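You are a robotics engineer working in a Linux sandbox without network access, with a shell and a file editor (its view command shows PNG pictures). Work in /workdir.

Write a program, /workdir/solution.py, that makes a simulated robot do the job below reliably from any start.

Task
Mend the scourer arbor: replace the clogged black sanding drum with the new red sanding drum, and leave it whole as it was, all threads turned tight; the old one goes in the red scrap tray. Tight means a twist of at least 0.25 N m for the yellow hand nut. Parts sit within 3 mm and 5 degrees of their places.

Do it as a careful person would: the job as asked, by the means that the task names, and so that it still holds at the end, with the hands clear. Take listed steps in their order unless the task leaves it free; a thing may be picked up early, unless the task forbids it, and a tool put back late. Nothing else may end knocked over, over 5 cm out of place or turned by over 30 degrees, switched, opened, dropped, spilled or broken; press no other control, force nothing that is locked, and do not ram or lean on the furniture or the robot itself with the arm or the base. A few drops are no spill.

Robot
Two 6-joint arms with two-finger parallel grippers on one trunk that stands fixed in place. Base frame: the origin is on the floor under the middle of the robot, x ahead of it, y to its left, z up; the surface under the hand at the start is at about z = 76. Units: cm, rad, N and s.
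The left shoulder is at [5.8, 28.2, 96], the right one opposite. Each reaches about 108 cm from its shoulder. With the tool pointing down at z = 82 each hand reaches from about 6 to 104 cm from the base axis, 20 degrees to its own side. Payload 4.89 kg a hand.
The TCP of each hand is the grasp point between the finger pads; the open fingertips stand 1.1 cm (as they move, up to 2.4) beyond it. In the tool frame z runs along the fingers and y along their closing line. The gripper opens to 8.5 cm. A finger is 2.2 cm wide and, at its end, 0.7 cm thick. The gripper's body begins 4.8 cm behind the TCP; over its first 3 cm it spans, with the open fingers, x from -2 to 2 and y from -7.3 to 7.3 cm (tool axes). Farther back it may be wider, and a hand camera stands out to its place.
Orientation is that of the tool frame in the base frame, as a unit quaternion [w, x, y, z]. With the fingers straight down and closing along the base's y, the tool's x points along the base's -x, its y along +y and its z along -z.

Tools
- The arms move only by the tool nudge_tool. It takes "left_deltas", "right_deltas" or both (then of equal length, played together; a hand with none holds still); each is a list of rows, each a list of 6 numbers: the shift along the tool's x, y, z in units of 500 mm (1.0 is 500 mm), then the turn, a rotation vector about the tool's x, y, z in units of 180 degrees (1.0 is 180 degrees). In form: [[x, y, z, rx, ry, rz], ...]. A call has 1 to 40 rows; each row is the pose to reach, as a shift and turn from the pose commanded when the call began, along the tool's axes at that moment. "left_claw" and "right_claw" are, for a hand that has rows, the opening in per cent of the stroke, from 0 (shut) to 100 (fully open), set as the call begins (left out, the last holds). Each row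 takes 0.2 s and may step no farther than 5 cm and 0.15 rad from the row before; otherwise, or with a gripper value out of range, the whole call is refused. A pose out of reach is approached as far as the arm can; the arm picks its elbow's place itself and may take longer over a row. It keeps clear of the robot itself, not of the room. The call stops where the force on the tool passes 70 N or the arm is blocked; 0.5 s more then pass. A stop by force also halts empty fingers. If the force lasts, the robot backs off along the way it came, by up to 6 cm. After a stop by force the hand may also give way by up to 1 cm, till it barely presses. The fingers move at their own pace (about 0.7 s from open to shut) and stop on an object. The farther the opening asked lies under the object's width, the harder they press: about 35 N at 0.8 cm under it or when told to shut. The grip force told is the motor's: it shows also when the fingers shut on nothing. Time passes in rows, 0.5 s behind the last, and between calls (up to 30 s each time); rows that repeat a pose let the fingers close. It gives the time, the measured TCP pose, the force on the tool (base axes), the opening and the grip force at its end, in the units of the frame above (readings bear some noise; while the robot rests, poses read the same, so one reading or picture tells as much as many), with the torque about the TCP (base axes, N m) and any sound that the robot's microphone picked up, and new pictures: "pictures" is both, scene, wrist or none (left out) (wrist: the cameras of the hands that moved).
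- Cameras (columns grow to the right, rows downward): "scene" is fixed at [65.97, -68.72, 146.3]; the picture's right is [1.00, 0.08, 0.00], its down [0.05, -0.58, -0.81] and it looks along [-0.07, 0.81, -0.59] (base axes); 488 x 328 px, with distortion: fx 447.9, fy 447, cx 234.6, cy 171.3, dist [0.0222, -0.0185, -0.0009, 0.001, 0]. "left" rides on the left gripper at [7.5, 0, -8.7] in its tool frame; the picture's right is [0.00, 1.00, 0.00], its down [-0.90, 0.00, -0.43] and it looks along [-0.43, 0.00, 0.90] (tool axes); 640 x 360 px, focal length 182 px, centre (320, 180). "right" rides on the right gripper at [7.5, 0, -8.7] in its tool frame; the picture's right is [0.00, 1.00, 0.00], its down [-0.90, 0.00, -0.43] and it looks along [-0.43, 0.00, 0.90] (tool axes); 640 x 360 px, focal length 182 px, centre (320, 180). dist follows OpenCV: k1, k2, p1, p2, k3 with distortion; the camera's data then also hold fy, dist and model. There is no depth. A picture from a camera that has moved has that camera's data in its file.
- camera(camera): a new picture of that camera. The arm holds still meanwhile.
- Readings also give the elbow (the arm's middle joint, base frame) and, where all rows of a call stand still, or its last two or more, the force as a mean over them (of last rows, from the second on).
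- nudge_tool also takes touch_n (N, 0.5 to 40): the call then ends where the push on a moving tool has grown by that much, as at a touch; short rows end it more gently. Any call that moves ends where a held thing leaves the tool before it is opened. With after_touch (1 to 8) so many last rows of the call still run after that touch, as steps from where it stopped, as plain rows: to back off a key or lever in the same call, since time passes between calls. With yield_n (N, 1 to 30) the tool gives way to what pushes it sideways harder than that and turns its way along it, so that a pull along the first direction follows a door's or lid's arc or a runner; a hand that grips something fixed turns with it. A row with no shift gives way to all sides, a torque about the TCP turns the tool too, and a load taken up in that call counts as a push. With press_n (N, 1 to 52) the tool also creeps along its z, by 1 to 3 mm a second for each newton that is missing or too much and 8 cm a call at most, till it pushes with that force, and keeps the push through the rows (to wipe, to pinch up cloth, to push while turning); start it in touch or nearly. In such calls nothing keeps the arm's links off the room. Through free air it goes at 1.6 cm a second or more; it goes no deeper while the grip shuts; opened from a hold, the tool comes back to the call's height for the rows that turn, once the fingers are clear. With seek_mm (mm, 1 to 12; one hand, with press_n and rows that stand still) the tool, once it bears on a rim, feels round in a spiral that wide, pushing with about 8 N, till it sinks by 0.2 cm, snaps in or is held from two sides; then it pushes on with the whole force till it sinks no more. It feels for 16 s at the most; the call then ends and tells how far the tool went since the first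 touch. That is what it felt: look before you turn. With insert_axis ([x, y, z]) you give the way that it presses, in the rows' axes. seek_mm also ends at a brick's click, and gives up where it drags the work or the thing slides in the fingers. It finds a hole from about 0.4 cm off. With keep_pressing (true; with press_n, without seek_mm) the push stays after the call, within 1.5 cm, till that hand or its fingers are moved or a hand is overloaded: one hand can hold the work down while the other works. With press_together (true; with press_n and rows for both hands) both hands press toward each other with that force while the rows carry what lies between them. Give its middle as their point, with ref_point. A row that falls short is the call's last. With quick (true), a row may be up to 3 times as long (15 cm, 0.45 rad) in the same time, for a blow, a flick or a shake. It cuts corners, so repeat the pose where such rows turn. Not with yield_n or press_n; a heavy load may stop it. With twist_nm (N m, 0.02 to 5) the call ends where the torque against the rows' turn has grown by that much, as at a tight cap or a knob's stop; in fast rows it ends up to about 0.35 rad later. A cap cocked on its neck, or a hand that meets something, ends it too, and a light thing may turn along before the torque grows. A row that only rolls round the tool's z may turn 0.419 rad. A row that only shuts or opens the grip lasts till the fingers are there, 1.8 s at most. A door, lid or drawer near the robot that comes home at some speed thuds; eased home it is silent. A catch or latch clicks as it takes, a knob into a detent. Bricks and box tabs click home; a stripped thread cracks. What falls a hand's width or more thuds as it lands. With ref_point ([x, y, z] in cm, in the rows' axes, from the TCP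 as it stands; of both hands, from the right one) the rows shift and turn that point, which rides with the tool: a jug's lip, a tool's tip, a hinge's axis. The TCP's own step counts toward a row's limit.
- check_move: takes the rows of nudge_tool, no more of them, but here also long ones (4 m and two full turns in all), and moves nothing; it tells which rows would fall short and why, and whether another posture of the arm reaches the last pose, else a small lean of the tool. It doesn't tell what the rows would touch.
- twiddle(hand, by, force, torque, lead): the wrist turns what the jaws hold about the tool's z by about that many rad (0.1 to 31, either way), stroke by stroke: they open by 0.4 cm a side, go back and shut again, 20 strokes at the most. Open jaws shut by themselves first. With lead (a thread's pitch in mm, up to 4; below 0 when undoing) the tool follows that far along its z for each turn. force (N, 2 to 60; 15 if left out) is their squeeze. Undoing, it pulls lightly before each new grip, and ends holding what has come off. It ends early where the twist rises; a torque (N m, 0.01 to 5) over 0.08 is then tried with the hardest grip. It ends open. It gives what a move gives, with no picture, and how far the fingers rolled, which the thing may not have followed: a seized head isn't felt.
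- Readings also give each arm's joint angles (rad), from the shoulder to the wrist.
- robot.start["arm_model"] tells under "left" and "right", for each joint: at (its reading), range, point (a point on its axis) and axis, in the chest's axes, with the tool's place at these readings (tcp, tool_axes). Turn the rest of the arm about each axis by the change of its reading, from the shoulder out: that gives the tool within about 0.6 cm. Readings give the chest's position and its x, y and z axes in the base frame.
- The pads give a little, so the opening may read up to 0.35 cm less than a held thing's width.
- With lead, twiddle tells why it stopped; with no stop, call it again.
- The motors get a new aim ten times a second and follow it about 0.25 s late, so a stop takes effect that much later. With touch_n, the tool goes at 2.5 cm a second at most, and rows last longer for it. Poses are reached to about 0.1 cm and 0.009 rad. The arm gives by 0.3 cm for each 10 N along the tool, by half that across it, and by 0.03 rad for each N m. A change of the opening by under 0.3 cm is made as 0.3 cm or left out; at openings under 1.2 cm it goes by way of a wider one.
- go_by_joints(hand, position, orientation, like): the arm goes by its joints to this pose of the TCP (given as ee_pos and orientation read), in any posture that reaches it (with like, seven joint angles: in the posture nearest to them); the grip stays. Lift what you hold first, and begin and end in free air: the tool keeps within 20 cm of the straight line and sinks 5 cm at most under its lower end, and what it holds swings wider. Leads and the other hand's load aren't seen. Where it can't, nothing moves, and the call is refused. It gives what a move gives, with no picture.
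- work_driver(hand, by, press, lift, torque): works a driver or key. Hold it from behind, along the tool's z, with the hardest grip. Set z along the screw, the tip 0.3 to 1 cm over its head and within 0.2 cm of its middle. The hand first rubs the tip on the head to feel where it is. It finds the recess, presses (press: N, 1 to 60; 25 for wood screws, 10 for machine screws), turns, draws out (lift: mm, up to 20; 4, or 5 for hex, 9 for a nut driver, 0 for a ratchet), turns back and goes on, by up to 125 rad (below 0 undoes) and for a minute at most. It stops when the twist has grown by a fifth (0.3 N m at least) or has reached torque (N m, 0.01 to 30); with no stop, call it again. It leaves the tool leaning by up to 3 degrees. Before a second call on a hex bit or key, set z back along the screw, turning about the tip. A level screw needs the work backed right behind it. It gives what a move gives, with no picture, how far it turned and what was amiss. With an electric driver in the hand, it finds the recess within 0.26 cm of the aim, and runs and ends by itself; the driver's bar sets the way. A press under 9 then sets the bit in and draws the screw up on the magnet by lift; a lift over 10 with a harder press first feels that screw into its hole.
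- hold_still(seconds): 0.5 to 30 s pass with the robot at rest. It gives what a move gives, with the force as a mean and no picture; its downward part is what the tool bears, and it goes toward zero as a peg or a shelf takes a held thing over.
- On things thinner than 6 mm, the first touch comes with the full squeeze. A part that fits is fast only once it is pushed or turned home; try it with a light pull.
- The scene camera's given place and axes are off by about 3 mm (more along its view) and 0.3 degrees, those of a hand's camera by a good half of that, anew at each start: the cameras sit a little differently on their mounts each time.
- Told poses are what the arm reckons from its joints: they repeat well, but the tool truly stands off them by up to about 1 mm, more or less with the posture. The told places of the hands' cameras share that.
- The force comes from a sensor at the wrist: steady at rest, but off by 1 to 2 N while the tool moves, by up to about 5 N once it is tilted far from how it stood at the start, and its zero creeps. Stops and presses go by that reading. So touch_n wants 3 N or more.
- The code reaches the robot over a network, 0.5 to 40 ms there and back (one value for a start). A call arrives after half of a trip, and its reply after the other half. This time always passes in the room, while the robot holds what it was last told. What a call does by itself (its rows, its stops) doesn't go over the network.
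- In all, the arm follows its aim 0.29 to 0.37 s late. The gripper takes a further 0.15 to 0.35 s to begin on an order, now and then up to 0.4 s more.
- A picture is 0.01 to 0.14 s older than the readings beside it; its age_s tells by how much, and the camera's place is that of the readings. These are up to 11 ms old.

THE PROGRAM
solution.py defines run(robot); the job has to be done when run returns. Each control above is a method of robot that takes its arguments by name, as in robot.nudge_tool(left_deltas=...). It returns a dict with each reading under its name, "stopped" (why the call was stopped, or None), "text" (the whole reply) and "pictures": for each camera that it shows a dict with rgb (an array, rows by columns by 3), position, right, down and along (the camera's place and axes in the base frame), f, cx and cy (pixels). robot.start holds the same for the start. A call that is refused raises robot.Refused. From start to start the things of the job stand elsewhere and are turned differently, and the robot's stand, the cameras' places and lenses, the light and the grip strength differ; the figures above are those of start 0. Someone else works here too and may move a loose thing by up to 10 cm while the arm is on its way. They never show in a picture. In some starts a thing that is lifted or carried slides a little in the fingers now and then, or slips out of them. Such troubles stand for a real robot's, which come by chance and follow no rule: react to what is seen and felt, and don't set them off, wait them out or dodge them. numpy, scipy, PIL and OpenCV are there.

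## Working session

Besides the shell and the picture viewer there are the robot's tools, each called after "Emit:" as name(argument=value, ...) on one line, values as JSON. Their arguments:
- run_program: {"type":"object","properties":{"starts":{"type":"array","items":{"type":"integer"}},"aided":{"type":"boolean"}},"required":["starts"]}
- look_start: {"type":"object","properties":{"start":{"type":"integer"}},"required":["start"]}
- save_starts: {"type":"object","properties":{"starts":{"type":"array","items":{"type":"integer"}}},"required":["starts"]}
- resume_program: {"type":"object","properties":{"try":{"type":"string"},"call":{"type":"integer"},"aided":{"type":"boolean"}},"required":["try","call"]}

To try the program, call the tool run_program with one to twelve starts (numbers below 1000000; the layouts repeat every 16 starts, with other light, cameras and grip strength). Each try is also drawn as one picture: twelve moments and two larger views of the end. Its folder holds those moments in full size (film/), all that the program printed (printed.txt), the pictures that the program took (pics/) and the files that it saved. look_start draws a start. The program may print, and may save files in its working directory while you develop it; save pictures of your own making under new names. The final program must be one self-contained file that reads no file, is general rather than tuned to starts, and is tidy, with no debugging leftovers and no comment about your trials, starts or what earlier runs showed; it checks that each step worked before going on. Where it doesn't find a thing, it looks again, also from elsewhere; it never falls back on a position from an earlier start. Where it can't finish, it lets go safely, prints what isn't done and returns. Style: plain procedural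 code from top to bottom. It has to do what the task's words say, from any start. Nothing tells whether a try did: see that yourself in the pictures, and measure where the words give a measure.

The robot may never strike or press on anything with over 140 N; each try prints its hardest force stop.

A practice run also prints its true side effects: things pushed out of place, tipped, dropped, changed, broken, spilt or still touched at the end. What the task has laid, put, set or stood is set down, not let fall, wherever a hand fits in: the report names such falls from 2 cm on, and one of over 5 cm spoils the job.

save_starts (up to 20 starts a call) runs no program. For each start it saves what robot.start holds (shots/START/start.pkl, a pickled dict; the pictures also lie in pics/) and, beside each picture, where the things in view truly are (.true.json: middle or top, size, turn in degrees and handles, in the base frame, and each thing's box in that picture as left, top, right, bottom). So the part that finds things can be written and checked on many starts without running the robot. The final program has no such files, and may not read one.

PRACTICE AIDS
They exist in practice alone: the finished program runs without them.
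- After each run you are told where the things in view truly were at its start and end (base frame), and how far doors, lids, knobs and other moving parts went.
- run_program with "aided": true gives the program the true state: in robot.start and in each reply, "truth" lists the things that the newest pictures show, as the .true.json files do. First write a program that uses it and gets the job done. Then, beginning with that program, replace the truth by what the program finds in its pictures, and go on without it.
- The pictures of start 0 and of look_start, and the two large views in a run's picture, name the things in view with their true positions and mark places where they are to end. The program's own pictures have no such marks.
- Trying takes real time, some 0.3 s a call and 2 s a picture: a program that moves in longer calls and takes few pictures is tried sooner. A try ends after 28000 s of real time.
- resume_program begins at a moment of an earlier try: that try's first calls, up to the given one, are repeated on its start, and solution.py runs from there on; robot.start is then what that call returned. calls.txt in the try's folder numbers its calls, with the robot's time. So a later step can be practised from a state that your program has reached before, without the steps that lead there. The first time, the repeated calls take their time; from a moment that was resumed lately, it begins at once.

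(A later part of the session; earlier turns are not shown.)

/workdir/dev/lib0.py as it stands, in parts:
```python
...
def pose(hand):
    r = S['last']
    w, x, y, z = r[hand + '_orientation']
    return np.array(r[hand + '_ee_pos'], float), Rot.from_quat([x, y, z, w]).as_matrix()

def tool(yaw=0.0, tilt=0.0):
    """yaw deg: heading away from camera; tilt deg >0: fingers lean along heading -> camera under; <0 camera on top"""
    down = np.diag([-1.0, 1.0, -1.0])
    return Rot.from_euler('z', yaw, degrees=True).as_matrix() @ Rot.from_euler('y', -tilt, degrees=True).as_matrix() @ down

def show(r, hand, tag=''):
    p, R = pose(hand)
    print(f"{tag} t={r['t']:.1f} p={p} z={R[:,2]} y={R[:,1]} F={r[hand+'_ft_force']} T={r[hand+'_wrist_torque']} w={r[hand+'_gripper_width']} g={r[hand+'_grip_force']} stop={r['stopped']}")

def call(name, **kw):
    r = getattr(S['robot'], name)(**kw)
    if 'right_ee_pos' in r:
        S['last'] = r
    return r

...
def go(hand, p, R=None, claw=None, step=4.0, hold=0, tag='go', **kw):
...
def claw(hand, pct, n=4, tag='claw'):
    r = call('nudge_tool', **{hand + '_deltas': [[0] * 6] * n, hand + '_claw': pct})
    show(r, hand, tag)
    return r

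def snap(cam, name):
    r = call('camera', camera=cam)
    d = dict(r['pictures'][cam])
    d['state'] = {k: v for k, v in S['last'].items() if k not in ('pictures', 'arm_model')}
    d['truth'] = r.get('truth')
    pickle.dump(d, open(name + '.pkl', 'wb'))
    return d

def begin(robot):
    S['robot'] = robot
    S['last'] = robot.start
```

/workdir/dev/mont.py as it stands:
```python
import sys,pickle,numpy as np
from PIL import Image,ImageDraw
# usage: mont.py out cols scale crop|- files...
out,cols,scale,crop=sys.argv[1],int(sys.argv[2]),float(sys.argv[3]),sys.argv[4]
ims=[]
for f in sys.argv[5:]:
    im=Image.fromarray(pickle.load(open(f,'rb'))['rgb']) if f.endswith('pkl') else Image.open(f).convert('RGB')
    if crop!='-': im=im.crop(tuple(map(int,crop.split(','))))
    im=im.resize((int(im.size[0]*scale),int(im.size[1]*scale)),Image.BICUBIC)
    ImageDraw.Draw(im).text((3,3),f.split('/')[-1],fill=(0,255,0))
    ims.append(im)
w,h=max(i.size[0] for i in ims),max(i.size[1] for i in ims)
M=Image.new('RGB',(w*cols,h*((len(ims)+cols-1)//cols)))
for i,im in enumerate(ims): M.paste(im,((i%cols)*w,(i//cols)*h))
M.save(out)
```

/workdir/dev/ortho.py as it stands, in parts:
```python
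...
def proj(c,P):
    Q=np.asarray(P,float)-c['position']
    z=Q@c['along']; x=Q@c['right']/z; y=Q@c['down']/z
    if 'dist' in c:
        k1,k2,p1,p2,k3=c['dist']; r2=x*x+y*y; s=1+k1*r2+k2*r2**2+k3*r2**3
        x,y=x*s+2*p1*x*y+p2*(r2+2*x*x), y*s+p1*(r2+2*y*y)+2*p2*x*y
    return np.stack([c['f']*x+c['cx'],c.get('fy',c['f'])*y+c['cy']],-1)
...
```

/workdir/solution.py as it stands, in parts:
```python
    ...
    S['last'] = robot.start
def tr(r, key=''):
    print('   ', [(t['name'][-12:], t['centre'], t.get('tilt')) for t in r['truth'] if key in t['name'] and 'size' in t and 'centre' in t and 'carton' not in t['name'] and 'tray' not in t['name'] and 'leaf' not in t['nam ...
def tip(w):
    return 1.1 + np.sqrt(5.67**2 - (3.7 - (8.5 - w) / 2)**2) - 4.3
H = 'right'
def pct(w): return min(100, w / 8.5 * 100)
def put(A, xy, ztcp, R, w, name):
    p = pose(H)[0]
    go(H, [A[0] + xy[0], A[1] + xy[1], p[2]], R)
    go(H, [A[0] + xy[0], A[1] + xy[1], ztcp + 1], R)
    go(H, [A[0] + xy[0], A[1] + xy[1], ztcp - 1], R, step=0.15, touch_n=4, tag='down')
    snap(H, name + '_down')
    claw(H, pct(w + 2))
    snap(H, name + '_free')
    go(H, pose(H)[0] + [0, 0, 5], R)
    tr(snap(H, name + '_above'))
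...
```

View /workdir/pics/m.png

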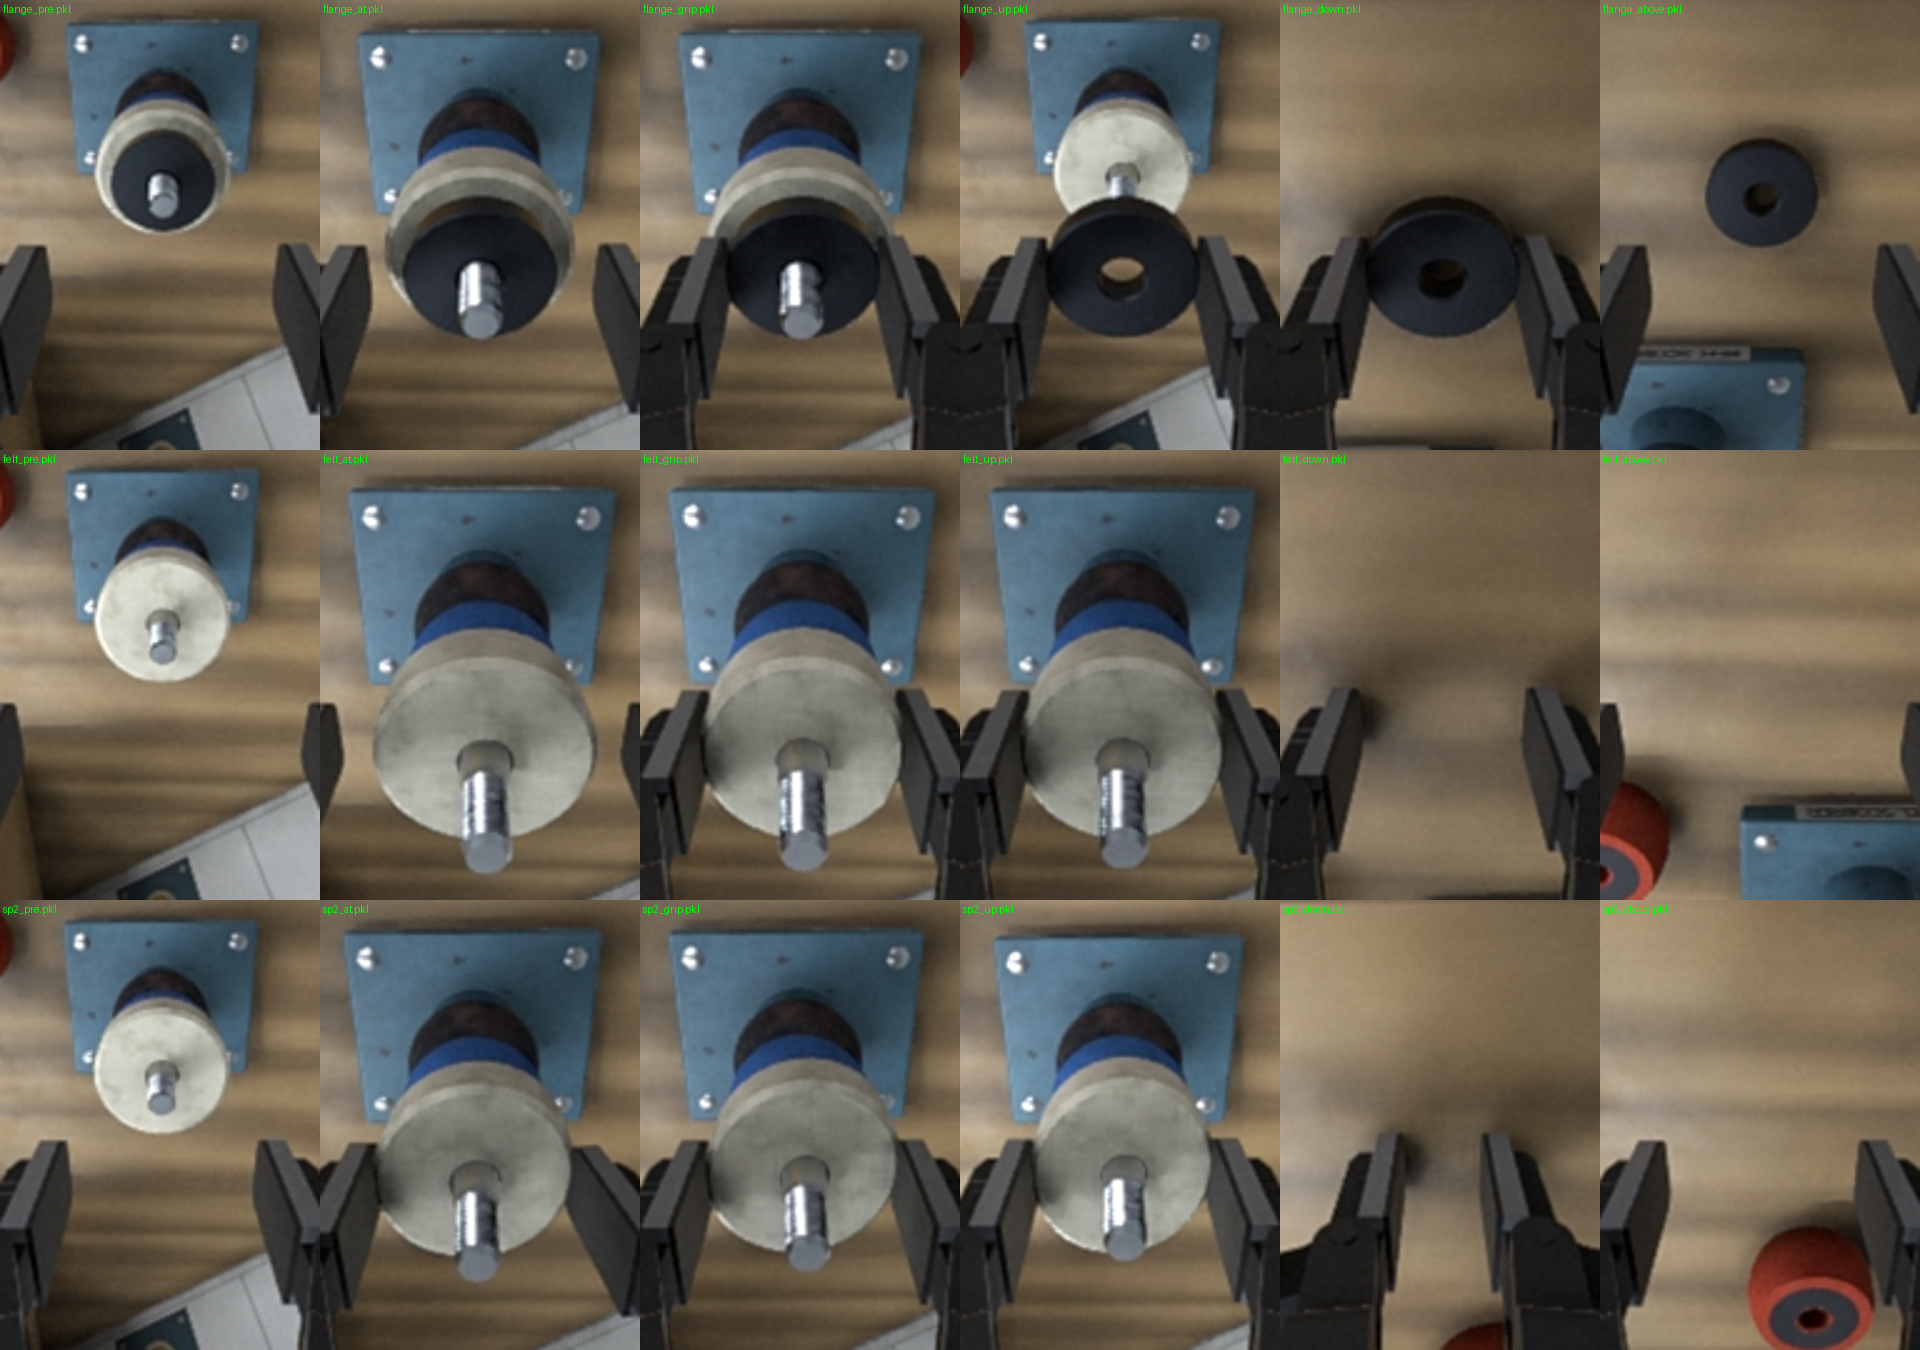

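```bash
cd /workdir; d=runs/005_start0; grep -v '^    ' $d/printed.txt | cut -c1-230 | sed -n '1,5p;18,26p'; ls $d/film; python3 dev/mont.py pics/m.png 3 1 - $d/nut_{down,free,above}.pkl $d/tilt{0,1,2}.pkl
```

```text
go t=215.9 p=[ 47.99  12.   100.04] z=[ 0.002  0.002 -1.   ] y=[0.004 1.    0.002] F=[0.8, -0.6, -0.3] T=[0.11, 0.14, -0.01] w=2.48 g=1.4 stop=stopped in row 5 (right hand): the held thing left the tool; the commanded pose is now 
go t=217.6 p=[48.04 12.04 80.21] z=[-0.004 -0.    -1.   ] y=[-0.004  1.     0.   ] F=[0.7, -0.3, 0.5] T=[0.05, 0.1, 0.03] w=0.0 g=26.7 stop=None
down t=221.1 p=[48.01 11.98 78.41] z=[ 0.004  0.002 -1.   ] y=[0.004 1.    0.002] F=[0.8, -0.3, 0.6] T=[0.03, 0.13, 0.01] w=0.0 g=26.7 stop=stopped in row 14 (right hand): the force on the tool changed by as much as was asked; the
claw t=223.3 p=[48.01 11.97 78.43] z=[ 0.004  0.002 -1.   ] y=[0.004 1.    0.002] F=[0.6, -0.5, 0.3] T=[0.06, 0.08, -0.01] w=5.8 g=0.0 stop=None
go t=224.4 p=[48.01 11.96 83.38] z=[ 0.004  0.002 -1.   ] y=[0.004 1.    0.002] F=[0.5, -0.4, -0.7] T=[0.07, 0.09, -0.01] w=5.8 g=0.0 stop=None
go t=247.1 p=[60.92 -1.03 89.59] z=[-0.     0.004 -1.   ] y=[-0.006  1.     0.004] F=[0.8, -0.2, 0.3] T=[0.01, 0.12, 0.01] w=7.64 g=0.0 stop=None
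claw t=249.2 p=[60.94 -1.   89.66] z=[ 0.002 -0.002 -1.   ] y=[-0.006  1.    -0.002] F=[1.3, 1.9, 1.1] T=[-0.11, 0.08, 0.05] w=5.16 g=19.8 stop=None
lift t=250.4 p=[60.91 -1.01 89.73] z=[ 0.002 -0.002 -1.   ] y=[-0.006  1.    -0.002] F=[0.3, -1.5, 0.7] T=[0.68, 0.15, -0.02] w=5.16 g=19.4 stop=stopped in row 3 (right hand): the force on the tool changed by as much as was asked;
go t=251.6 p=[52.05 -4.47 89.73] z=[ 0.006  0.004 -1.   ] y=[0.002 1.    0.004] F=[0.9, -0.2, -0.5] T=[0.02, 0.16, 0.03] w=4.56 g=0.1 stop=stopped in row 3 (right hand): the held thing left the tool; the commanded pose is now the 
go t=252.8 p=[47.9  -6.05 79.17] z=[ 0.002  0.002 -1.   ] y=[0.002 1.    0.002] F=[1.0, -0.2, 0.1] T=[0.03, 0.15, 0.03] w=4.56 g=0.0 stop=None
down t=255.3 p=[48.03 -6.04 78.15] z=[ 0.002  0.002 -1.   ] y=[0.002 1.    0.002] F=[0.3, -0.1, 0.4] T=[0.03, 0.07, -0.01] w=4.56 g=0.0 stop=stopped in row 10 (right hand): the force on the tool changed by as much as was asked; th
claw t=257.2 p=[48.03 -6.04 78.16] z=[ 0.002  0.002 -1.   ] y=[0.002 1.    0.002] F=[0.3, -0.2, -0.1] T=[0.04, 0.05, -0.01] w=7.56 g=0.1 stop=None
go t=258.3 p=[48.   -6.03 83.13] z=[-0.006 -0.008 -1.   ] y=[-0.006  1.    -0.008] F=[0.5, -0.5, -0.5] T=[0.08, 0.09, 0.01] w=7.56 g=0.0 stop=None
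go t=259.8 p=[47.96 -6.04 98.05] z=[ 0.     0.006 -1.   ] y=[0.    1.    0.006] F=[0.5, -0.4, -0.5] T=[0.06, 0.06, -0.01] w=7.6 g=0.0 stop=None
00_0s.png
01_6s.png
02_75s.png
03_143s.png
04_206s.png
05_218s.png
06_229s.png
07_241s.png
08_255s.png
09_270s.png
10_285s.png
11_287s.png
```

View /workdir/pics/m.png

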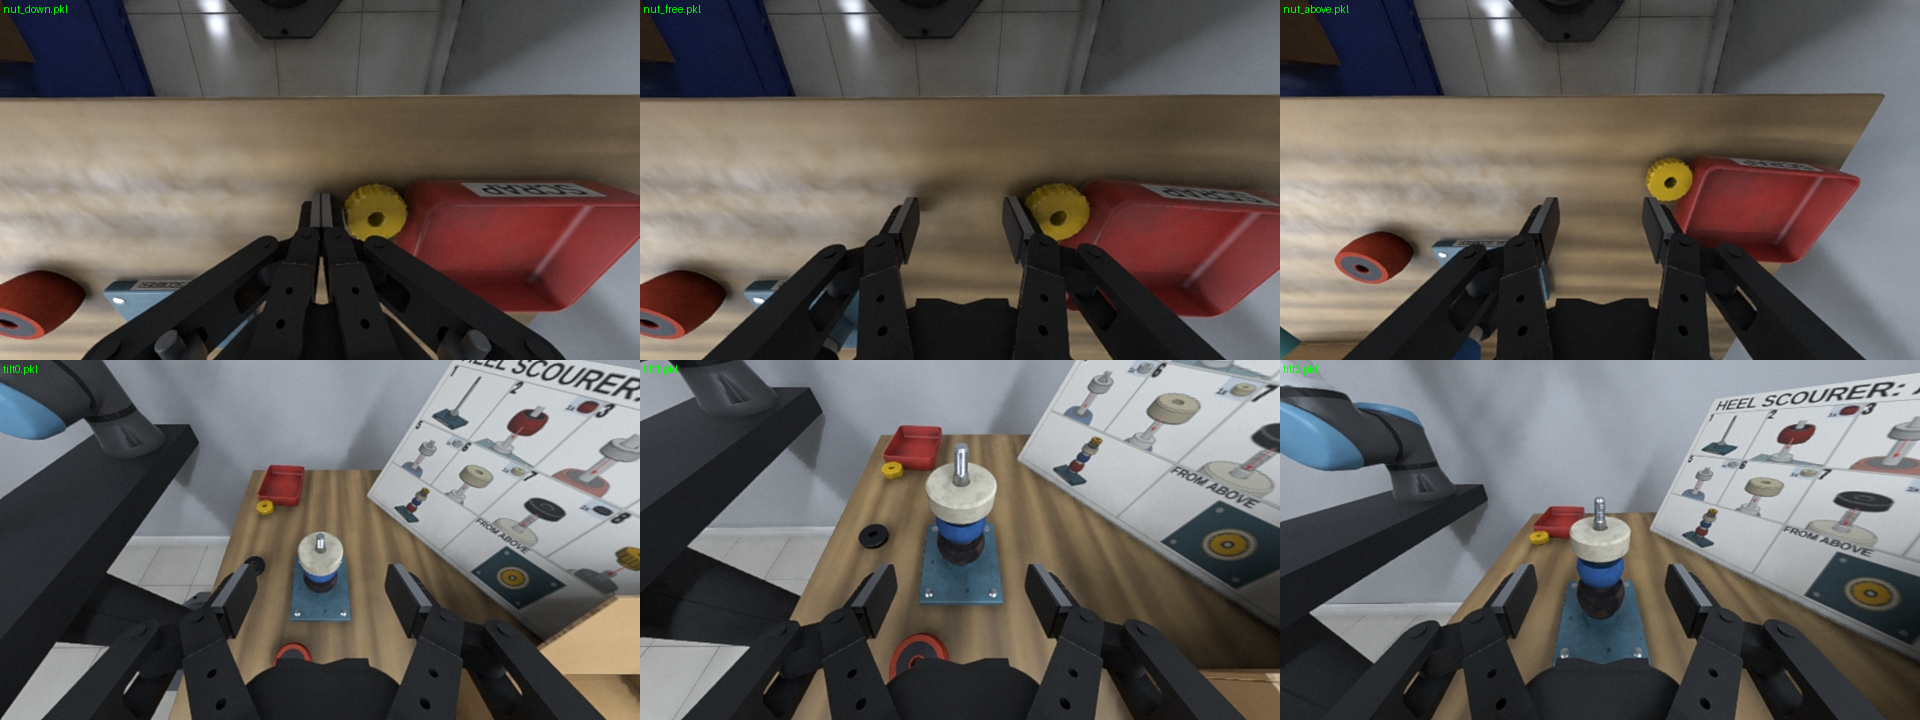

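```bash
cd /workdir; grep -E ' 24[5-9]\.' runs/005_start0/calls.txt; python3 - <<'E'
import re
s=open('/workdir/dev/lib0.py').read()
s=s.replace("stop={r['stopped']}\")","stop={(r['stopped'] or '')[:75]}\")")
s=s.replace("F={r[hand+'_ft_force']}","F={r.get(hand+'_mean force', r[hand+'_ft_force'])}")
s+='''
def tr(r, key=''):
    print('   ', [(t['name'][:9], t['centre'], t.get('tilt')) for t in r['truth'] if key in t['name'] and 'size' in t and 'centre' in t and 'carton' not in t['name'] and 'tray' not in t['name'] and 'leaf' not in t['name']])
def tip(w):
    return 1.1 + np.sqrt(5.67**2 - (3.7 - (8.5 - w) / 2)**2) - 4.3
H = 'right'
def pct(w): return min(100, w / 8.5 * 100)
def rel(d, n=1, hold=2, tag='rel', **kw):
    R = pose(H)[1]
    v = R.T @ np.array(d, float) / 50
    rows = [list(np.r_[v * k / n, 0, 0, 0]) for k in range(1, n + 1)]
    r = call('nudge_tool', right_deltas=rows + [rows[-1]] * hold, **kw)
    show(r, H, tag)
    return r
'''
open('/workdir/dev/lib0.py','w').write(s)
E
cat > dev/t5.py <<'E'
def run(robot):
    begin(robot)
    A = np.array([61.0, -1.0, 76.0])
    R = tool(0, 0)
    show(robot.start, H)
    for w in (5.3, 4.6):
        go(H, [61, -1, 89.62], R, claw=pct(7.6), hold=3)
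        claw(H, pct(w))
        snap(H, f'g{w}')
        for k in range(8):
            r = rel([0, 0, 0.1 if k < 4 else 0.3])
            tr(snap(H, f'l{w}_{k}'), 'felt')
            if abs(r['right_ft_force'][2]) > 25: break
        go(H, [61, -1, 89.65], R, step=0.2, touch_n=10)
        claw(H, pct(7.6))
E
cat dev/lib0.py dev/t5.py > solution.py
```

```text
42 245.4 s nudge_tool
43 245.4 s camera
44 247.1 s nudge_tool
45 247.1 s camera
46 249.2 s nudge_tool
47 249.2 s camera
```

Emit:
resume_program(try="005_start0", call=44, aided=true)

```text
start 0: the program ran to its end; ended at 283 s after 42 calls; force stops 0; side effects: none; picture: runs/006_start0/film.png
truly, at the start (base frame, cm): new red sanding drum middle [57.1, -12.9, 77.5], turned 39.0 degrees; arbor spacer middle [61.0, -1.0, 83.2], turned -90.0 degrees; blue sanding drum middle [61.0, -1.0, 85.0], turned -90.0 degrees; felt bob middle [61.0, -1.0, 88.4], turned -90.0 degrees; arbor flange middle [61.0, -1.0, 89.9], turned -90.0 degrees; yellow hand nut middle [61.0, -1.0, 91.3], turned -90.0 degrees; clogged black sanding drum middle [61.0, -1.0, 81.1], turned -90.0 degrees; red scrap tray top [51.0, 24.0, 76.4], turned -90.0 degrees; red scrap tray middle [51.0, 24.0, 77.5], turned -90.0 degrees; low carton front flap middle [81.2, -26.0, 81.9], turned to -60.0 degrees (shut 0.0, open 150.0); low carton left flap middle [91.5, -11.5, 91.4], turned to 110.0 degrees (shut 0.0, open 150.0)
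truly, at the end (base frame, cm): new red sanding drum middle [57.1, -12.9, 77.5], turned 39.0 degrees; arbor spacer middle [61.0, -1.0, 83.2], turned -90.0 degrees; blue sanding drum middle [61.0, -1.0, 85.0], turned -90.0 degrees; felt bob middle [61.0, -1.0, 88.4], turned -90.0 degrees; arbor flange middle [61.0, -1.0, 89.9], turned -89.0 degrees; yellow hand nut middle [47.9, 12.0, 76.9], turned -91.0 degrees; clogged black sanding drum middle [61.0, -1.0, 81.1], turned -90.0 degrees; red scrap tray top [51.0, 24.0, 76.4], turned -90.0 degrees; red scrap tray middle [51.0, 24.0, 77.5], turned -90.0 degrees; low carton left flap middle [91.5, -11.5, 91.4], turned to 110.0 degrees (shut 0.0, open 150.0); low carton front flap middle [81.2, -26.0, 81.9], turned to -60.0 degrees (shut 0.0, open 150.0); arbor leaflet middle [92.9, 11.3, 89.3], turned -55.0 degrees; low carton middle [91.5, -26.0, 80.7], turned -90.0 degrees
truly, parts that move: low carton front flap turns from 0 (shut) to 150 (open) degrees: -60 at the start, -60 to -60 on the way, -60 at the end; low carton left flap turns from 0 (shut) to 150 (open) degrees: 110 at the start, 110 to 110 on the way, 110 at the end
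03, 0.08, 0.0] w=5.44 g=4.0 stop=
    [('felt bob', [61.0, -1.0, 89.9], 0)]
go t=263.1 p=[60.98 -1.01 89.71] z=[ 0.  0. -1.] y=[0.004 1.    0.   ] F=[0.4, 0.1, -0.5] T=[0.01, 0.11, 0.03] w=5.44 g=3.8 stop=
claw t=265.0 p=[60.97 -1.02 89.61] z=[ 0.  0. -1.] y=[0.004 1.    0.   ] F=[0.44, -0.16, 0.33] T=[-0.01, 0.07, 0.02] w=7.6 g=0.0 stop=
go t=266.4 p=[60.97 -1.02 89.61] z=[ 0.  0. -1.] y=[0.004 1.    0.   ] F=[0.48, -0.13, 0.43] T=[-0.01, 0.07, 0.02] w=7.6 g=0.0 stop=
claw t=268.5 p=[61.08 -1.   89.7 ] z=[-0.002 -0.    -1.   ] y=[-0.002  1.     0.   ] F=[0.05, -0.41, 1.96] T=[-0.26, 0.13, -0.01] w=5.16 g=19.7 stop=
rel t=269.8 p=[61.08 -1.   89.66] z=[-0.002 -0.004 -1.   ] y=[-0.002  1.    -0.004] F=[0.9, 0.06, 0.21] T=[0.42, 0.18, -0.03] w=5.16 g=19.2 stop=
    [('felt bob', [61.0, -1.0, 88.4], 0)]
rel t=271.0 p=[61.07 -1.   89.74] z=[-0.002 -0.    -1.   ] y=[-0.002  1.     0.   ] F=[0.79, 0.1, -3.1] T=[-0.26, 0.05, 0.01] w=5.16 g=19.4 stop=
    [('felt bob', [61.0, -1.0, 88.5], 0)]
rel t=272.3 p=[61.07 -0.99 89.84] z=[-0.002 -0.    -1.   ] y=[-0.002  1.     0.   ] F=[0.51, -0.35, -3.55] T=[-0.32, 0.05, 0.01] w=5.16 g=19.3 stop=
    [('felt bob', [61.0, -1.0, 88.5], 0)]
rel t=273.6 p=[61.09 -0.98 89.96] z=[-0.002 -0.    -1.   ] y=[-0.004  1.     0.   ] F=[0.19, -0.32, -4.5] T=[-0.31, 0.07, 0.01] w=5.16 g=19.6 stop=
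    [('felt bob', [61.0, -1.0, 88.6], 0)]
rel t=274.9 p=[61.07 -1.01 90.19] z=[-0.002 -0.    -1.   ] y=[-0.004  1.     0.   ] F=[0.53, -0.23, -7.04] T=[-0.37, 0.1, 0.03] w=5.16 g=19.8 stop=
    [('felt bob', [61.0, -1.0, 88.8], 0)]
rel t=276.2 p=[61.06 -0.97 90.45] z=[ 0.  0. -1.] y=[-0.004  1.     0.   ] F=[0.1, -0.38, -8.34] T=[0.18, 0.08, -0.02] w=5.16 g=19.7 stop=
    [('felt bob', [61.0, -1.0, 89.0], 0)]
rel t=277.5 p=[61.07 -0.98 90.66] z=[ 0.    -0.002 -1.   ] y=[-0.004  1.    -0.002] F=[0.12, -0.3, -9.43] T=[0.12, 0.11, 0.01] w=5.12 g=18.8 stop=
    [('felt bob', [61.0, -1.0, 89.2], 0)]
rel t=278.8 p=[61.08 -1.   90.92] z=[-0.002 -0.002 -1.   ] y=[-0.004  1.    -0.002] F=[0.36, -0.11, -11.6] T=[0.32, 0.09, -0.02] w=5.16 g=19.5 stop=
    [('felt bob', [61.0, -1.0, 89.4], 0)]
go t=280.6 p=[61.08 -1.   90.87] z=[ 0.    -0.002 -1.   ] y=[-0.002  1.    -0.002] F=[-0.5, -0.7, -1.8] T=[0.54, 0.04, -0.01] w=5.16 g=19.9 stop=stopped in row 6 (right hand): the force on the tool changed by as much as 
claw t=282.6 p=[61.08 -1.   90.97] z=[ 0.    -0.002 -1.   ] y=[-0.004  1.    -0.002] F=[0.43, -0.22, -0.53] T=[0.03, 0.05, 0.0] w=7.68 g=0.0 stop=
```

```bash
cd /workdir; d=$(ls -d runs/* | tail -1); echo $d; head -24 $d/printed.txt | cut -c1-230
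```

```text
runs/006_start0
 t=247.2 p=[61.04 -0.91 89.45] z=[ 0.  0. -1.] y=[-0.006  1.     0.   ] F=[0.99, 0.13, -0.04] T=[0.0, 0.11, 0.01] w=7.6 g=0.0 stop=
go t=248.7 p=[60.95 -1.02 89.58] z=[ 0.  0. -1.] y=[-0.006  1.     0.   ] F=[0.69, -0.18, 0.0] T=[0.02, 0.13, 0.0] w=7.6 g=0.1 stop=
claw t=250.6 p=[60.95 -1.   89.71] z=[ 0.002  0.    -1.   ] y=[-0.006  1.    -0.   ] F=[0.75, -0.4, 1.26] T=[0.07, 0.18, -0.02] w=5.44 g=4.3 stop=
rel t=251.8 p=[60.94 -1.   89.71] z=[ 0.002  0.    -1.   ] y=[-0.006  1.    -0.   ] F=[1.01, -0.54, 0.16] T=[0.13, 0.17, -0.03] w=5.44 g=3.9 stop=
    [('felt bob', [61.0, -1.0, 88.4], 0)]
rel t=253.1 p=[60.95 -1.   89.78] z=[ 0.  0. -1.] y=[-0.006  1.     0.   ] F=[0.81, -0.68, -1.47] T=[0.11, 0.16, -0.02] w=5.44 g=3.9 stop=
    [('felt bob', [61.0, -1.0, 88.5], 0)]
rel t=254.4 p=[60.94 -1.   89.86] z=[ 0.  0. -1.] y=[-0.006  1.     0.   ] F=[0.69, -0.58, -1.48] T=[0.07, 0.13, 0.0] w=5.44 g=3.4 stop=
    [('felt bob', [61.0, -1.0, 88.5], 0)]
rel t=255.7 p=[60.92 -1.01 89.94] z=[ 0.  0. -1.] y=[-0.006  1.     0.   ] F=[0.66, -0.65, -1.43] T=[0.05, 0.14, -0.01] w=5.44 g=3.5 stop=
    [('felt bob', [61.0, -1.0, 88.6], 0)]
rel t=257.0 p=[60.93 -1.   90.31] z=[ 0.  0. -1.] y=[-0.006  1.     0.   ] F=[0.58, -0.64, -1.41] T=[0.07, 0.07, -0.01] w=5.44 g=4.2 stop=
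    [('felt bob', [61.0, -1.0, 89.0], 0)]
rel t=258.3 p=[60.97 -0.97 90.64] z=[ 0.  0. -1.] y=[-0.006  1.     0.   ] F=[0.74, -0.26, -1.56] T=[0.02, 0.14, -0.02] w=5.44 g=3.9 stop=
    [('felt bob', [61.0, -1.0, 89.3], 0)]
rel t=259.5 p=[60.96 -0.98 90.9 ] z=[ 0.  0. -1.] y=[-0.006  1.     0.   ] F=[0.69, -0.33, -1.57] T=[0.04, 0.09, -0.02] w=5.44 g=3.4 stop=
    [('felt bob', [61.0, -1.0, 89.6], 0)]
rel t=260.8 p=[60.96 -0.98 91.22] z=[ 0.  0. -1.] y=[-0.006  1.     0.   ] F=[0.6, -0.07, -1.75] T=[-0.03, 0.08, 0.0] w=5.44 g=4.0 stop=
    [('felt bob', [61.0, -1.0, 89.9], 0)]
go t=263.1 p=[60.98 -1.01 89.71] z=[ 0.  0. -1.] y=[0.004 1.    0.   ] F=[0.4, 0.1, -0.5] T=[0.01, 0.11, 0.03] w=5.44 g=3.8 stop=
claw t=265.0 p=[60.97 -1.02 89.61] z=[ 0.  0. -1.] y=[0.004 1.    0.   ] F=[0.44, -0.16, 0.33] T=[-0.01, 0.07, 0.02] w=7.6 g=0.0 stop=
go t=266.4 p=[60.97 -1.02 89.61] z=[ 0.  0. -1.] y=[0.004 1.    0.   ] F=[0.48, -0.13, 0.43] T=[-0.01, 0.07, 0.02] w=7.6 g=0.0 stop=
claw t=268.5 p=[61.08 -1.   89.7 ] z=[-0.002 -0.    -1.   ] y=[-0.002  1.     0.   ] F=[0.05, -0.41, 1.96] T=[-0.26, 0.13, -0.01] w=5.16 g=19.7 stop=
rel t=269.8 p=[61.08 -1.   89.66] z=[-0.002 -0.004 -1.   ] y=[-0.002  1.    -0.004] F=[0.9, 0.06, 0.21] T=[0.42, 0.18, -0.03] w=5.16 g=19.2 stop=
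```

```bash
cd /workdir; cat > dev/handgeo.py <<'E'
import pickle,numpy as np,cv2,sys
sys.path.insert(0,'dev')
from ortho import proj
from scipy.spatial.transform import Rotation as Rot
ims=[]
for s in (11,13,0,9):
    d=pickle.load(open(f'shots/{s}/start.pkl','rb')); c=d['pictures']['scene']
    w,x,y,z=d['right_orientation']; R=Rot.from_quat([x,y,z,w]).as_matrix(); p=np.array(d['right_ee_pos'])
    k=22
    Z,X=np.meshgrid(np.arange(-30,4,1/k),np.arange(12,-10,-1/k),indexing='ij')
    P=p+X[...,None]*R[:,0]+Z[...,None]*R[:,2]
    uv=(proj(c,P)-0.5).astype(np.float32)
    im=cv2.remap(c['rgb'],uv[...,0],uv[...,1],cv2.INTER_CUBIC)
    im=(255*(im/255.)**0.6).astype(np.uint8)
    for g in range(-30,12,2):
        cv2.line(im,(0,int((g+30)*k)),(12,int((g+30)*k)),(0,255,0),1); cv2.putText(im,str(g),(14,int((g+30)*k)+4),0,0.4,(255,255,0))
        cv2.line(im,(int((12-g)*k),0),(int((12-g)*k),2000),(0,200,0),1); cv2.putText(im,str(g),(int((12-g)*k)+2,12),0,0.4,(255,255,0))
    ims.append(im)
cv2.imwrite('pics/m.png',np.hstack(ims)[...,::-1])
E
python3 dev/handgeo.py
```

```text
(no output)
```

View /workdir/pics/m.png

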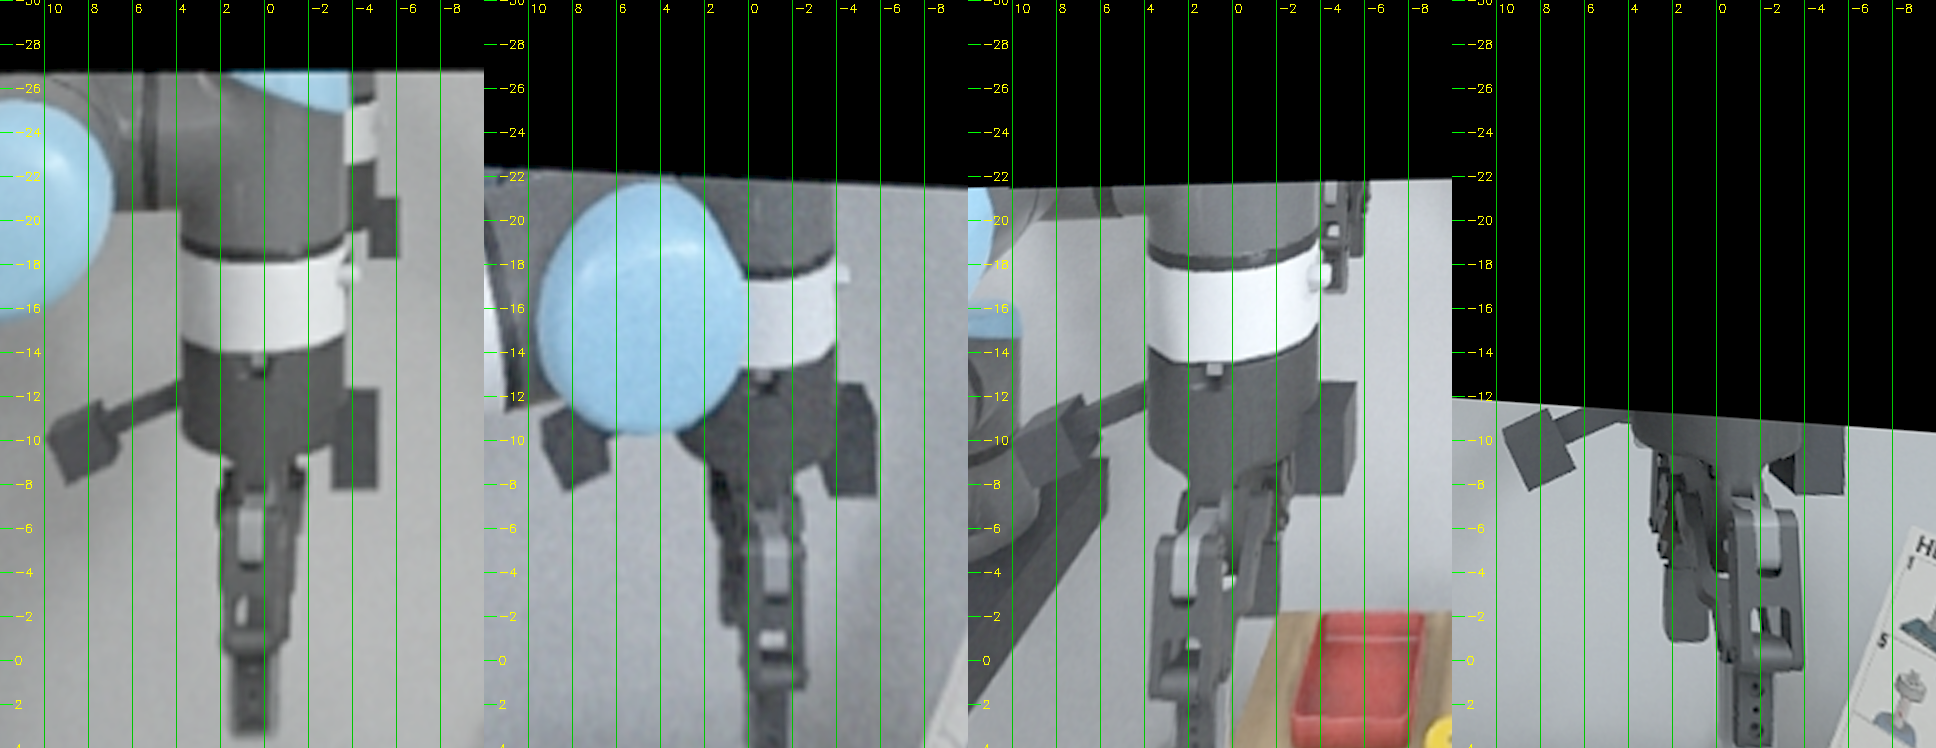

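```bash
cd /workdir; cat > dev/kin.py <<'E'
import pickle,numpy as np,sys
from scipy.spatial.transform import Rotation as Rot
from scipy.optimize import least_squares
sys.path.insert(0,'dev')
from lib0 import tool
M=pickle.load(open('shots/0/start.pkl','rb'))['arm_model']['right']
def fk(q):
    R=np.eye(3);t=np.zeros(3);pts=[]
    for a,p,ax,qq in zip(M['at'],M['point'],M['axis'],q):
        p=np.array(p);pts.append(R@p+t)
        Rj=Rot.from_rotvec(np.array(ax)*(qq-a)).as_matrix()
        t=t+R@(p-Rj@p);R=R@Rj
    return R@np.array(M['tcp'])+t+[0,0,96],R@np.array(M['tool_axes']).T,np.array(pts)+[0,0,96]
def ik(p,R,q):
    def f(q):
        pp,RR,_=fk(q);return np.r_[pp-p,30*Rot.from_matrix(RR@R.T).as_rotvec()]
    s=least_squares(f,q);return s.x,np.linalg.norm(s.fun)
if __name__=='__main__':
  for P in ((46,-1,96),(76,4,98),(76,4,82),(30,-30,78),(30,12,78),(85,-30,78),(86,12,78),(66,29,80)):
    print(P)
    for h in (0,20,40,60,90,120,150):
        q=np.array(M['at'])
        for a in np.linspace(0,1,8): q,e=ik(np.array(P)*a+np.array([52,-20,111])*(1-a),tool((h-180)*a,-45*a),q)
        pts=fk(q)[2]
        print('   h',h,np.round(q[[0,1,3,4,5,6]],2),round(e,2),'w1',np.round(pts[4]),'wc',np.round(pts[6]))
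E
python3 dev/kin.py
```

```text
(46, -1, 96)
   h 0 [0.77 0.27 2.16 3.05 2.09 3.74] 0.0 w1 [ 32. -16. 107.] wc [ 36.  -1. 106.]
   h 20 [0.65 0.22 2.27 3.25 1.78 3.36] 0.0 w1 [ 32. -21. 106.] wc [ 37.  -4. 106.]
   h 40 [0.5  0.18 2.33 3.29 1.43 3.  ] 0.0 w1 [ 33. -27. 106.] wc [ 38.  -7. 106.]
   h 60 [0.36 0.16 2.32 3.14 1.11 2.62] 0.0 w1 [ 35. -31. 107.] wc [ 41. -10. 106.]
   h 90 [0.25 0.16 2.18 2.58 0.82 1.91] 0.0 w1 [ 40. -33. 111.] wc [ 46. -11. 106.]
   h 120 [0.25 0.26 1.88 1.88 0.82 1.19] 0.0 w1 [ 48. -31. 116.] wc [ 51. -10. 106.]
   h 150 [0.32 0.44 1.55 1.4  1.01 0.67] 0.0 w1 [ 57. -24. 119.] wc [ 55.  -6. 106.]
(76, 4, 98)
   h 0 [0.52 0.7  1.4  2.82 1.93 3.53] 0.0 w1 [ 59. -11. 109.] wc [ 66.   4. 108.]
   h 20 [0.44 0.66 1.49 2.94 1.63 3.21] 0.0 w1 [ 59. -16. 108.] wc [ 67.   1. 108.]
   h 40 [0.35 0.64 1.51 2.91 1.33 2.89] 0.0 w1 [ 60. -21. 108.] wc [ 68.  -2. 108.]
   h 60 [0.27 0.66 1.46 2.74 1.05 2.54] 0.0 w1 [ 63. -25. 109.] wc [ 71.  -5. 108.]
   h 90 [0.21 0.73 1.22 2.16 0.81 1.87] 0.0 w1 [ 69. -28. 113.] wc [ 76.  -6. 108.]
   h 120 [0.22 0.96 0.68 1.34 0.83 1.15] 0.0 w1 [ 78. -25. 118.] wc [ 81.  -5. 108.]
   h 150 [0.26 1.27 0.   0.75 1.01 0.66] 4.05 w1 [ 81. -21. 120.] wc [ 81.  -3. 108.]
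(76, 4, 82)
   h 0 [0.52 0.94 1.44 3.1  1.93 3.53] 0.0 w1 [ 59. -11.  93.] wc [66.  4. 92.]
   h 20 [0.44 0.91 1.53 3.23 1.63 3.21] 0.0 w1 [ 59. -16.  92.] wc [67.  1. 92.]
   h 40 [0.35 0.9  1.55 3.21 1.33 2.89] 0.0 w1 [ 60. -21.  92.] wc [68. -2. 92.]
   h 60 [0.27 0.9  1.51 3.03 1.05 2.54] 0.0 w1 [ 63. -25.  93.] wc [71. -5. 92.]
   h 90 [0.21 0.93 1.31 2.45 0.81 1.87] 0.0 w1 [ 69. -28.  97.] wc [76. -6. 92.]
   h 120 [0.22 1.07 0.87 1.65 0.83 1.15] 0.0 w1 [ 78. -25. 102.] wc [81. -5. 92.]
   h 150 [0.27 1.46 0.   0.89 1.03 0.64] 1.7 w1 [ 84. -20. 105.] wc [83. -2. 92.]
(30, -30, 78)
   h 0 [-0.27 -1.61  3.34  2.5   1.38  2.95] 0.0 w1 [  3. -40.  88.] wc [ 20. -30.  88.]
   h 20 [-0.89 -0.78  3.37  2.91  0.89  2.03] 2.88 w1 [  1. -34.  93.] wc [ 23. -31.  88.]
   h 40 [-1.5   0.04  3.37  2.87  1.    0.77] 2.04 w1 [  6. -33. 101.] wc [ 24. -36.  88.]
   h 60 [-1.2   0.64  3.21  3.29  0.99  0.72] 0.0 w1 [  7. -41. 100.] wc [ 25. -39.  88.]
   h 90 [-0.79  0.03  2.82  2.24  1.05  0.61] 0.0 w1 [ 15. -50. 101.] wc [ 30. -40.  88.]
   h 120 [-0.51  0.17  2.58  2.04  1.2   0.4 ] 0.0 w1 [ 26. -52. 102.] wc [ 35. -39.  88.]
   h 150 [-0.26  0.27  2.39  1.9   1.39  0.19] 0.0 w1 [ 35. -49. 102.] wc [ 39. -35.  88.]
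(30, 12, 78)
   h 0 [1.19 0.73 2.02 3.1  2.29 4.2 ] 0.0 w1 [21. -1. 92.] wc [20. 12. 88.]
   h 20 [1.13 0.75 2.14 3.5  2.09 3.75] 0.0 w1 [22. -7. 89.] wc [21.  9. 88.]
   h 40 [1.02 0.75 2.24 3.75 1.79 3.37] 0.0 w1 [ 24. -12.  88.] wc [22.  6. 88.]
   h 60 [0.87 0.75 2.29 3.82 1.45 3.02] 0.0 w1 [ 27. -16.  88.] wc [25.  3. 88.]
   h 90 [0.68 0.7  2.29 3.55 0.99 2.43] 0.0 w1 [ 31. -20.  90.] wc [30.  2. 88.]
   h 120 [0.61 0.62 2.14 2.85 0.79 1.69] 0.0 w1 [ 38. -19.  94.] wc [35.  3. 88.]
   h 150 [0.64 0.64 1.86 2.12 0.86 1.02] 0.0 w1 [ 45. -12.  99.] wc [39.  7. 88.]
(85, -30, 78)
   h 0 [-0.02  0.93  1.66  3.38  1.55  3.13] 0.0 w1 [ 61. -43.  88.] wc [ 75. -30.  88.]
   h 20 [-0.12  0.92  1.67  3.32  1.25  2.8 ] 0.0 w1 [ 60. -48.  88.] wc [ 76. -33.  88.]
   h 40 [-0.19  0.91  1.62  3.1   0.99  2.43] 0.0 w1 [ 61. -52.  90.] wc [ 77. -36.  88.]
   h 60 [-0.23  0.92  1.5   2.7   0.83  1.97] 0.0 w1 [ 64. -55.  92.] wc [ 80. -39.  88.]
   h 90 [-0.23  1.    1.16  1.93  0.81  1.24] 0.0 w1 [ 73. -57.  97.] wc [ 85. -40.  88.]
   h 120 [-0.19  1.24  0.58  1.24  1.    0.69] 0.0 w1 [ 83. -56. 101.] wc [ 90. -39.  88.]
   h 150 [-0.12  1.5   0.    0.82  1.26  0.32] 3.05 w1 [ 87. -51. 102.] wc [ 91. -35.  88.]
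(86, 12, 78)
   h 0 [0.55 1.27 0.84 2.82 1.95 3.55] 0.0 w1 [69. -3. 89.] wc [76. 12. 88.]
   h 20 [0.48 1.22 0.97 2.97 1.66 3.23] 0.0 w1 [69. -8. 88.] wc [77.  9. 88.]
   h 40 [0.4  1.2  1.01 2.97 1.36 2.93] 0.0 w1 [ 71. -14.  88.] wc [78.  6. 88.]
   h 60 [0.34 1.21 0.95 2.81 1.09 2.59] 0.0 w1 [ 74. -17.  89.] wc [81.  3. 88.]
   h 90 [0.28 1.31 0.64 2.22 0.82 1.96] 0.0 w1 [ 80. -20.  92.] wc [86.  2. 88.]
   h 120 [0.27 1.56 0.   1.42 0.8  1.29] 3.34 w1 [ 85. -19.  97.] wc [88.  2. 88.]
   h 150 [0.29 1.53 0.   1.2  0.95 0.79] 10.44 w1 [ 84. -18. 100.] wc [85.  2. 89.]
(66, 29, 80)
   h 0 [0.86 1.2  0.9  2.67 2.14 3.83] 0.0 w1 [53. 14. 92.] wc [56. 29. 90.]
   h 20 [0.81 1.14 1.08 2.94 1.89 3.48] 0.0 w1 [54.  9. 90.] wc [57. 26. 90.]
   h 40 [0.73 1.1  1.17 3.05 1.59 3.16] 0.0 w1 [56.  4. 90.] wc [58. 23. 90.]
   h 60 [0.65 1.09 1.18 3.02 1.3  2.86] 0.0 w1 [59. -0. 90.] wc [61. 20. 90.]
   h 90 [0.56 1.12 1.05 2.66 0.93 2.3 ] 0.0 w1 [65. -4. 92.] wc [66. 19. 90.]
   h 120 [0.53 1.25 0.63 1.9  0.79 1.59] 0.0 w1 [72. -2. 97.] wc [71. 20. 90.]
   h 150 [0.55 1.51 0.   1.19 0.87 0.99] 4.29 w1 [ 75.   1. 101.] wc [71. 21. 90.]
```

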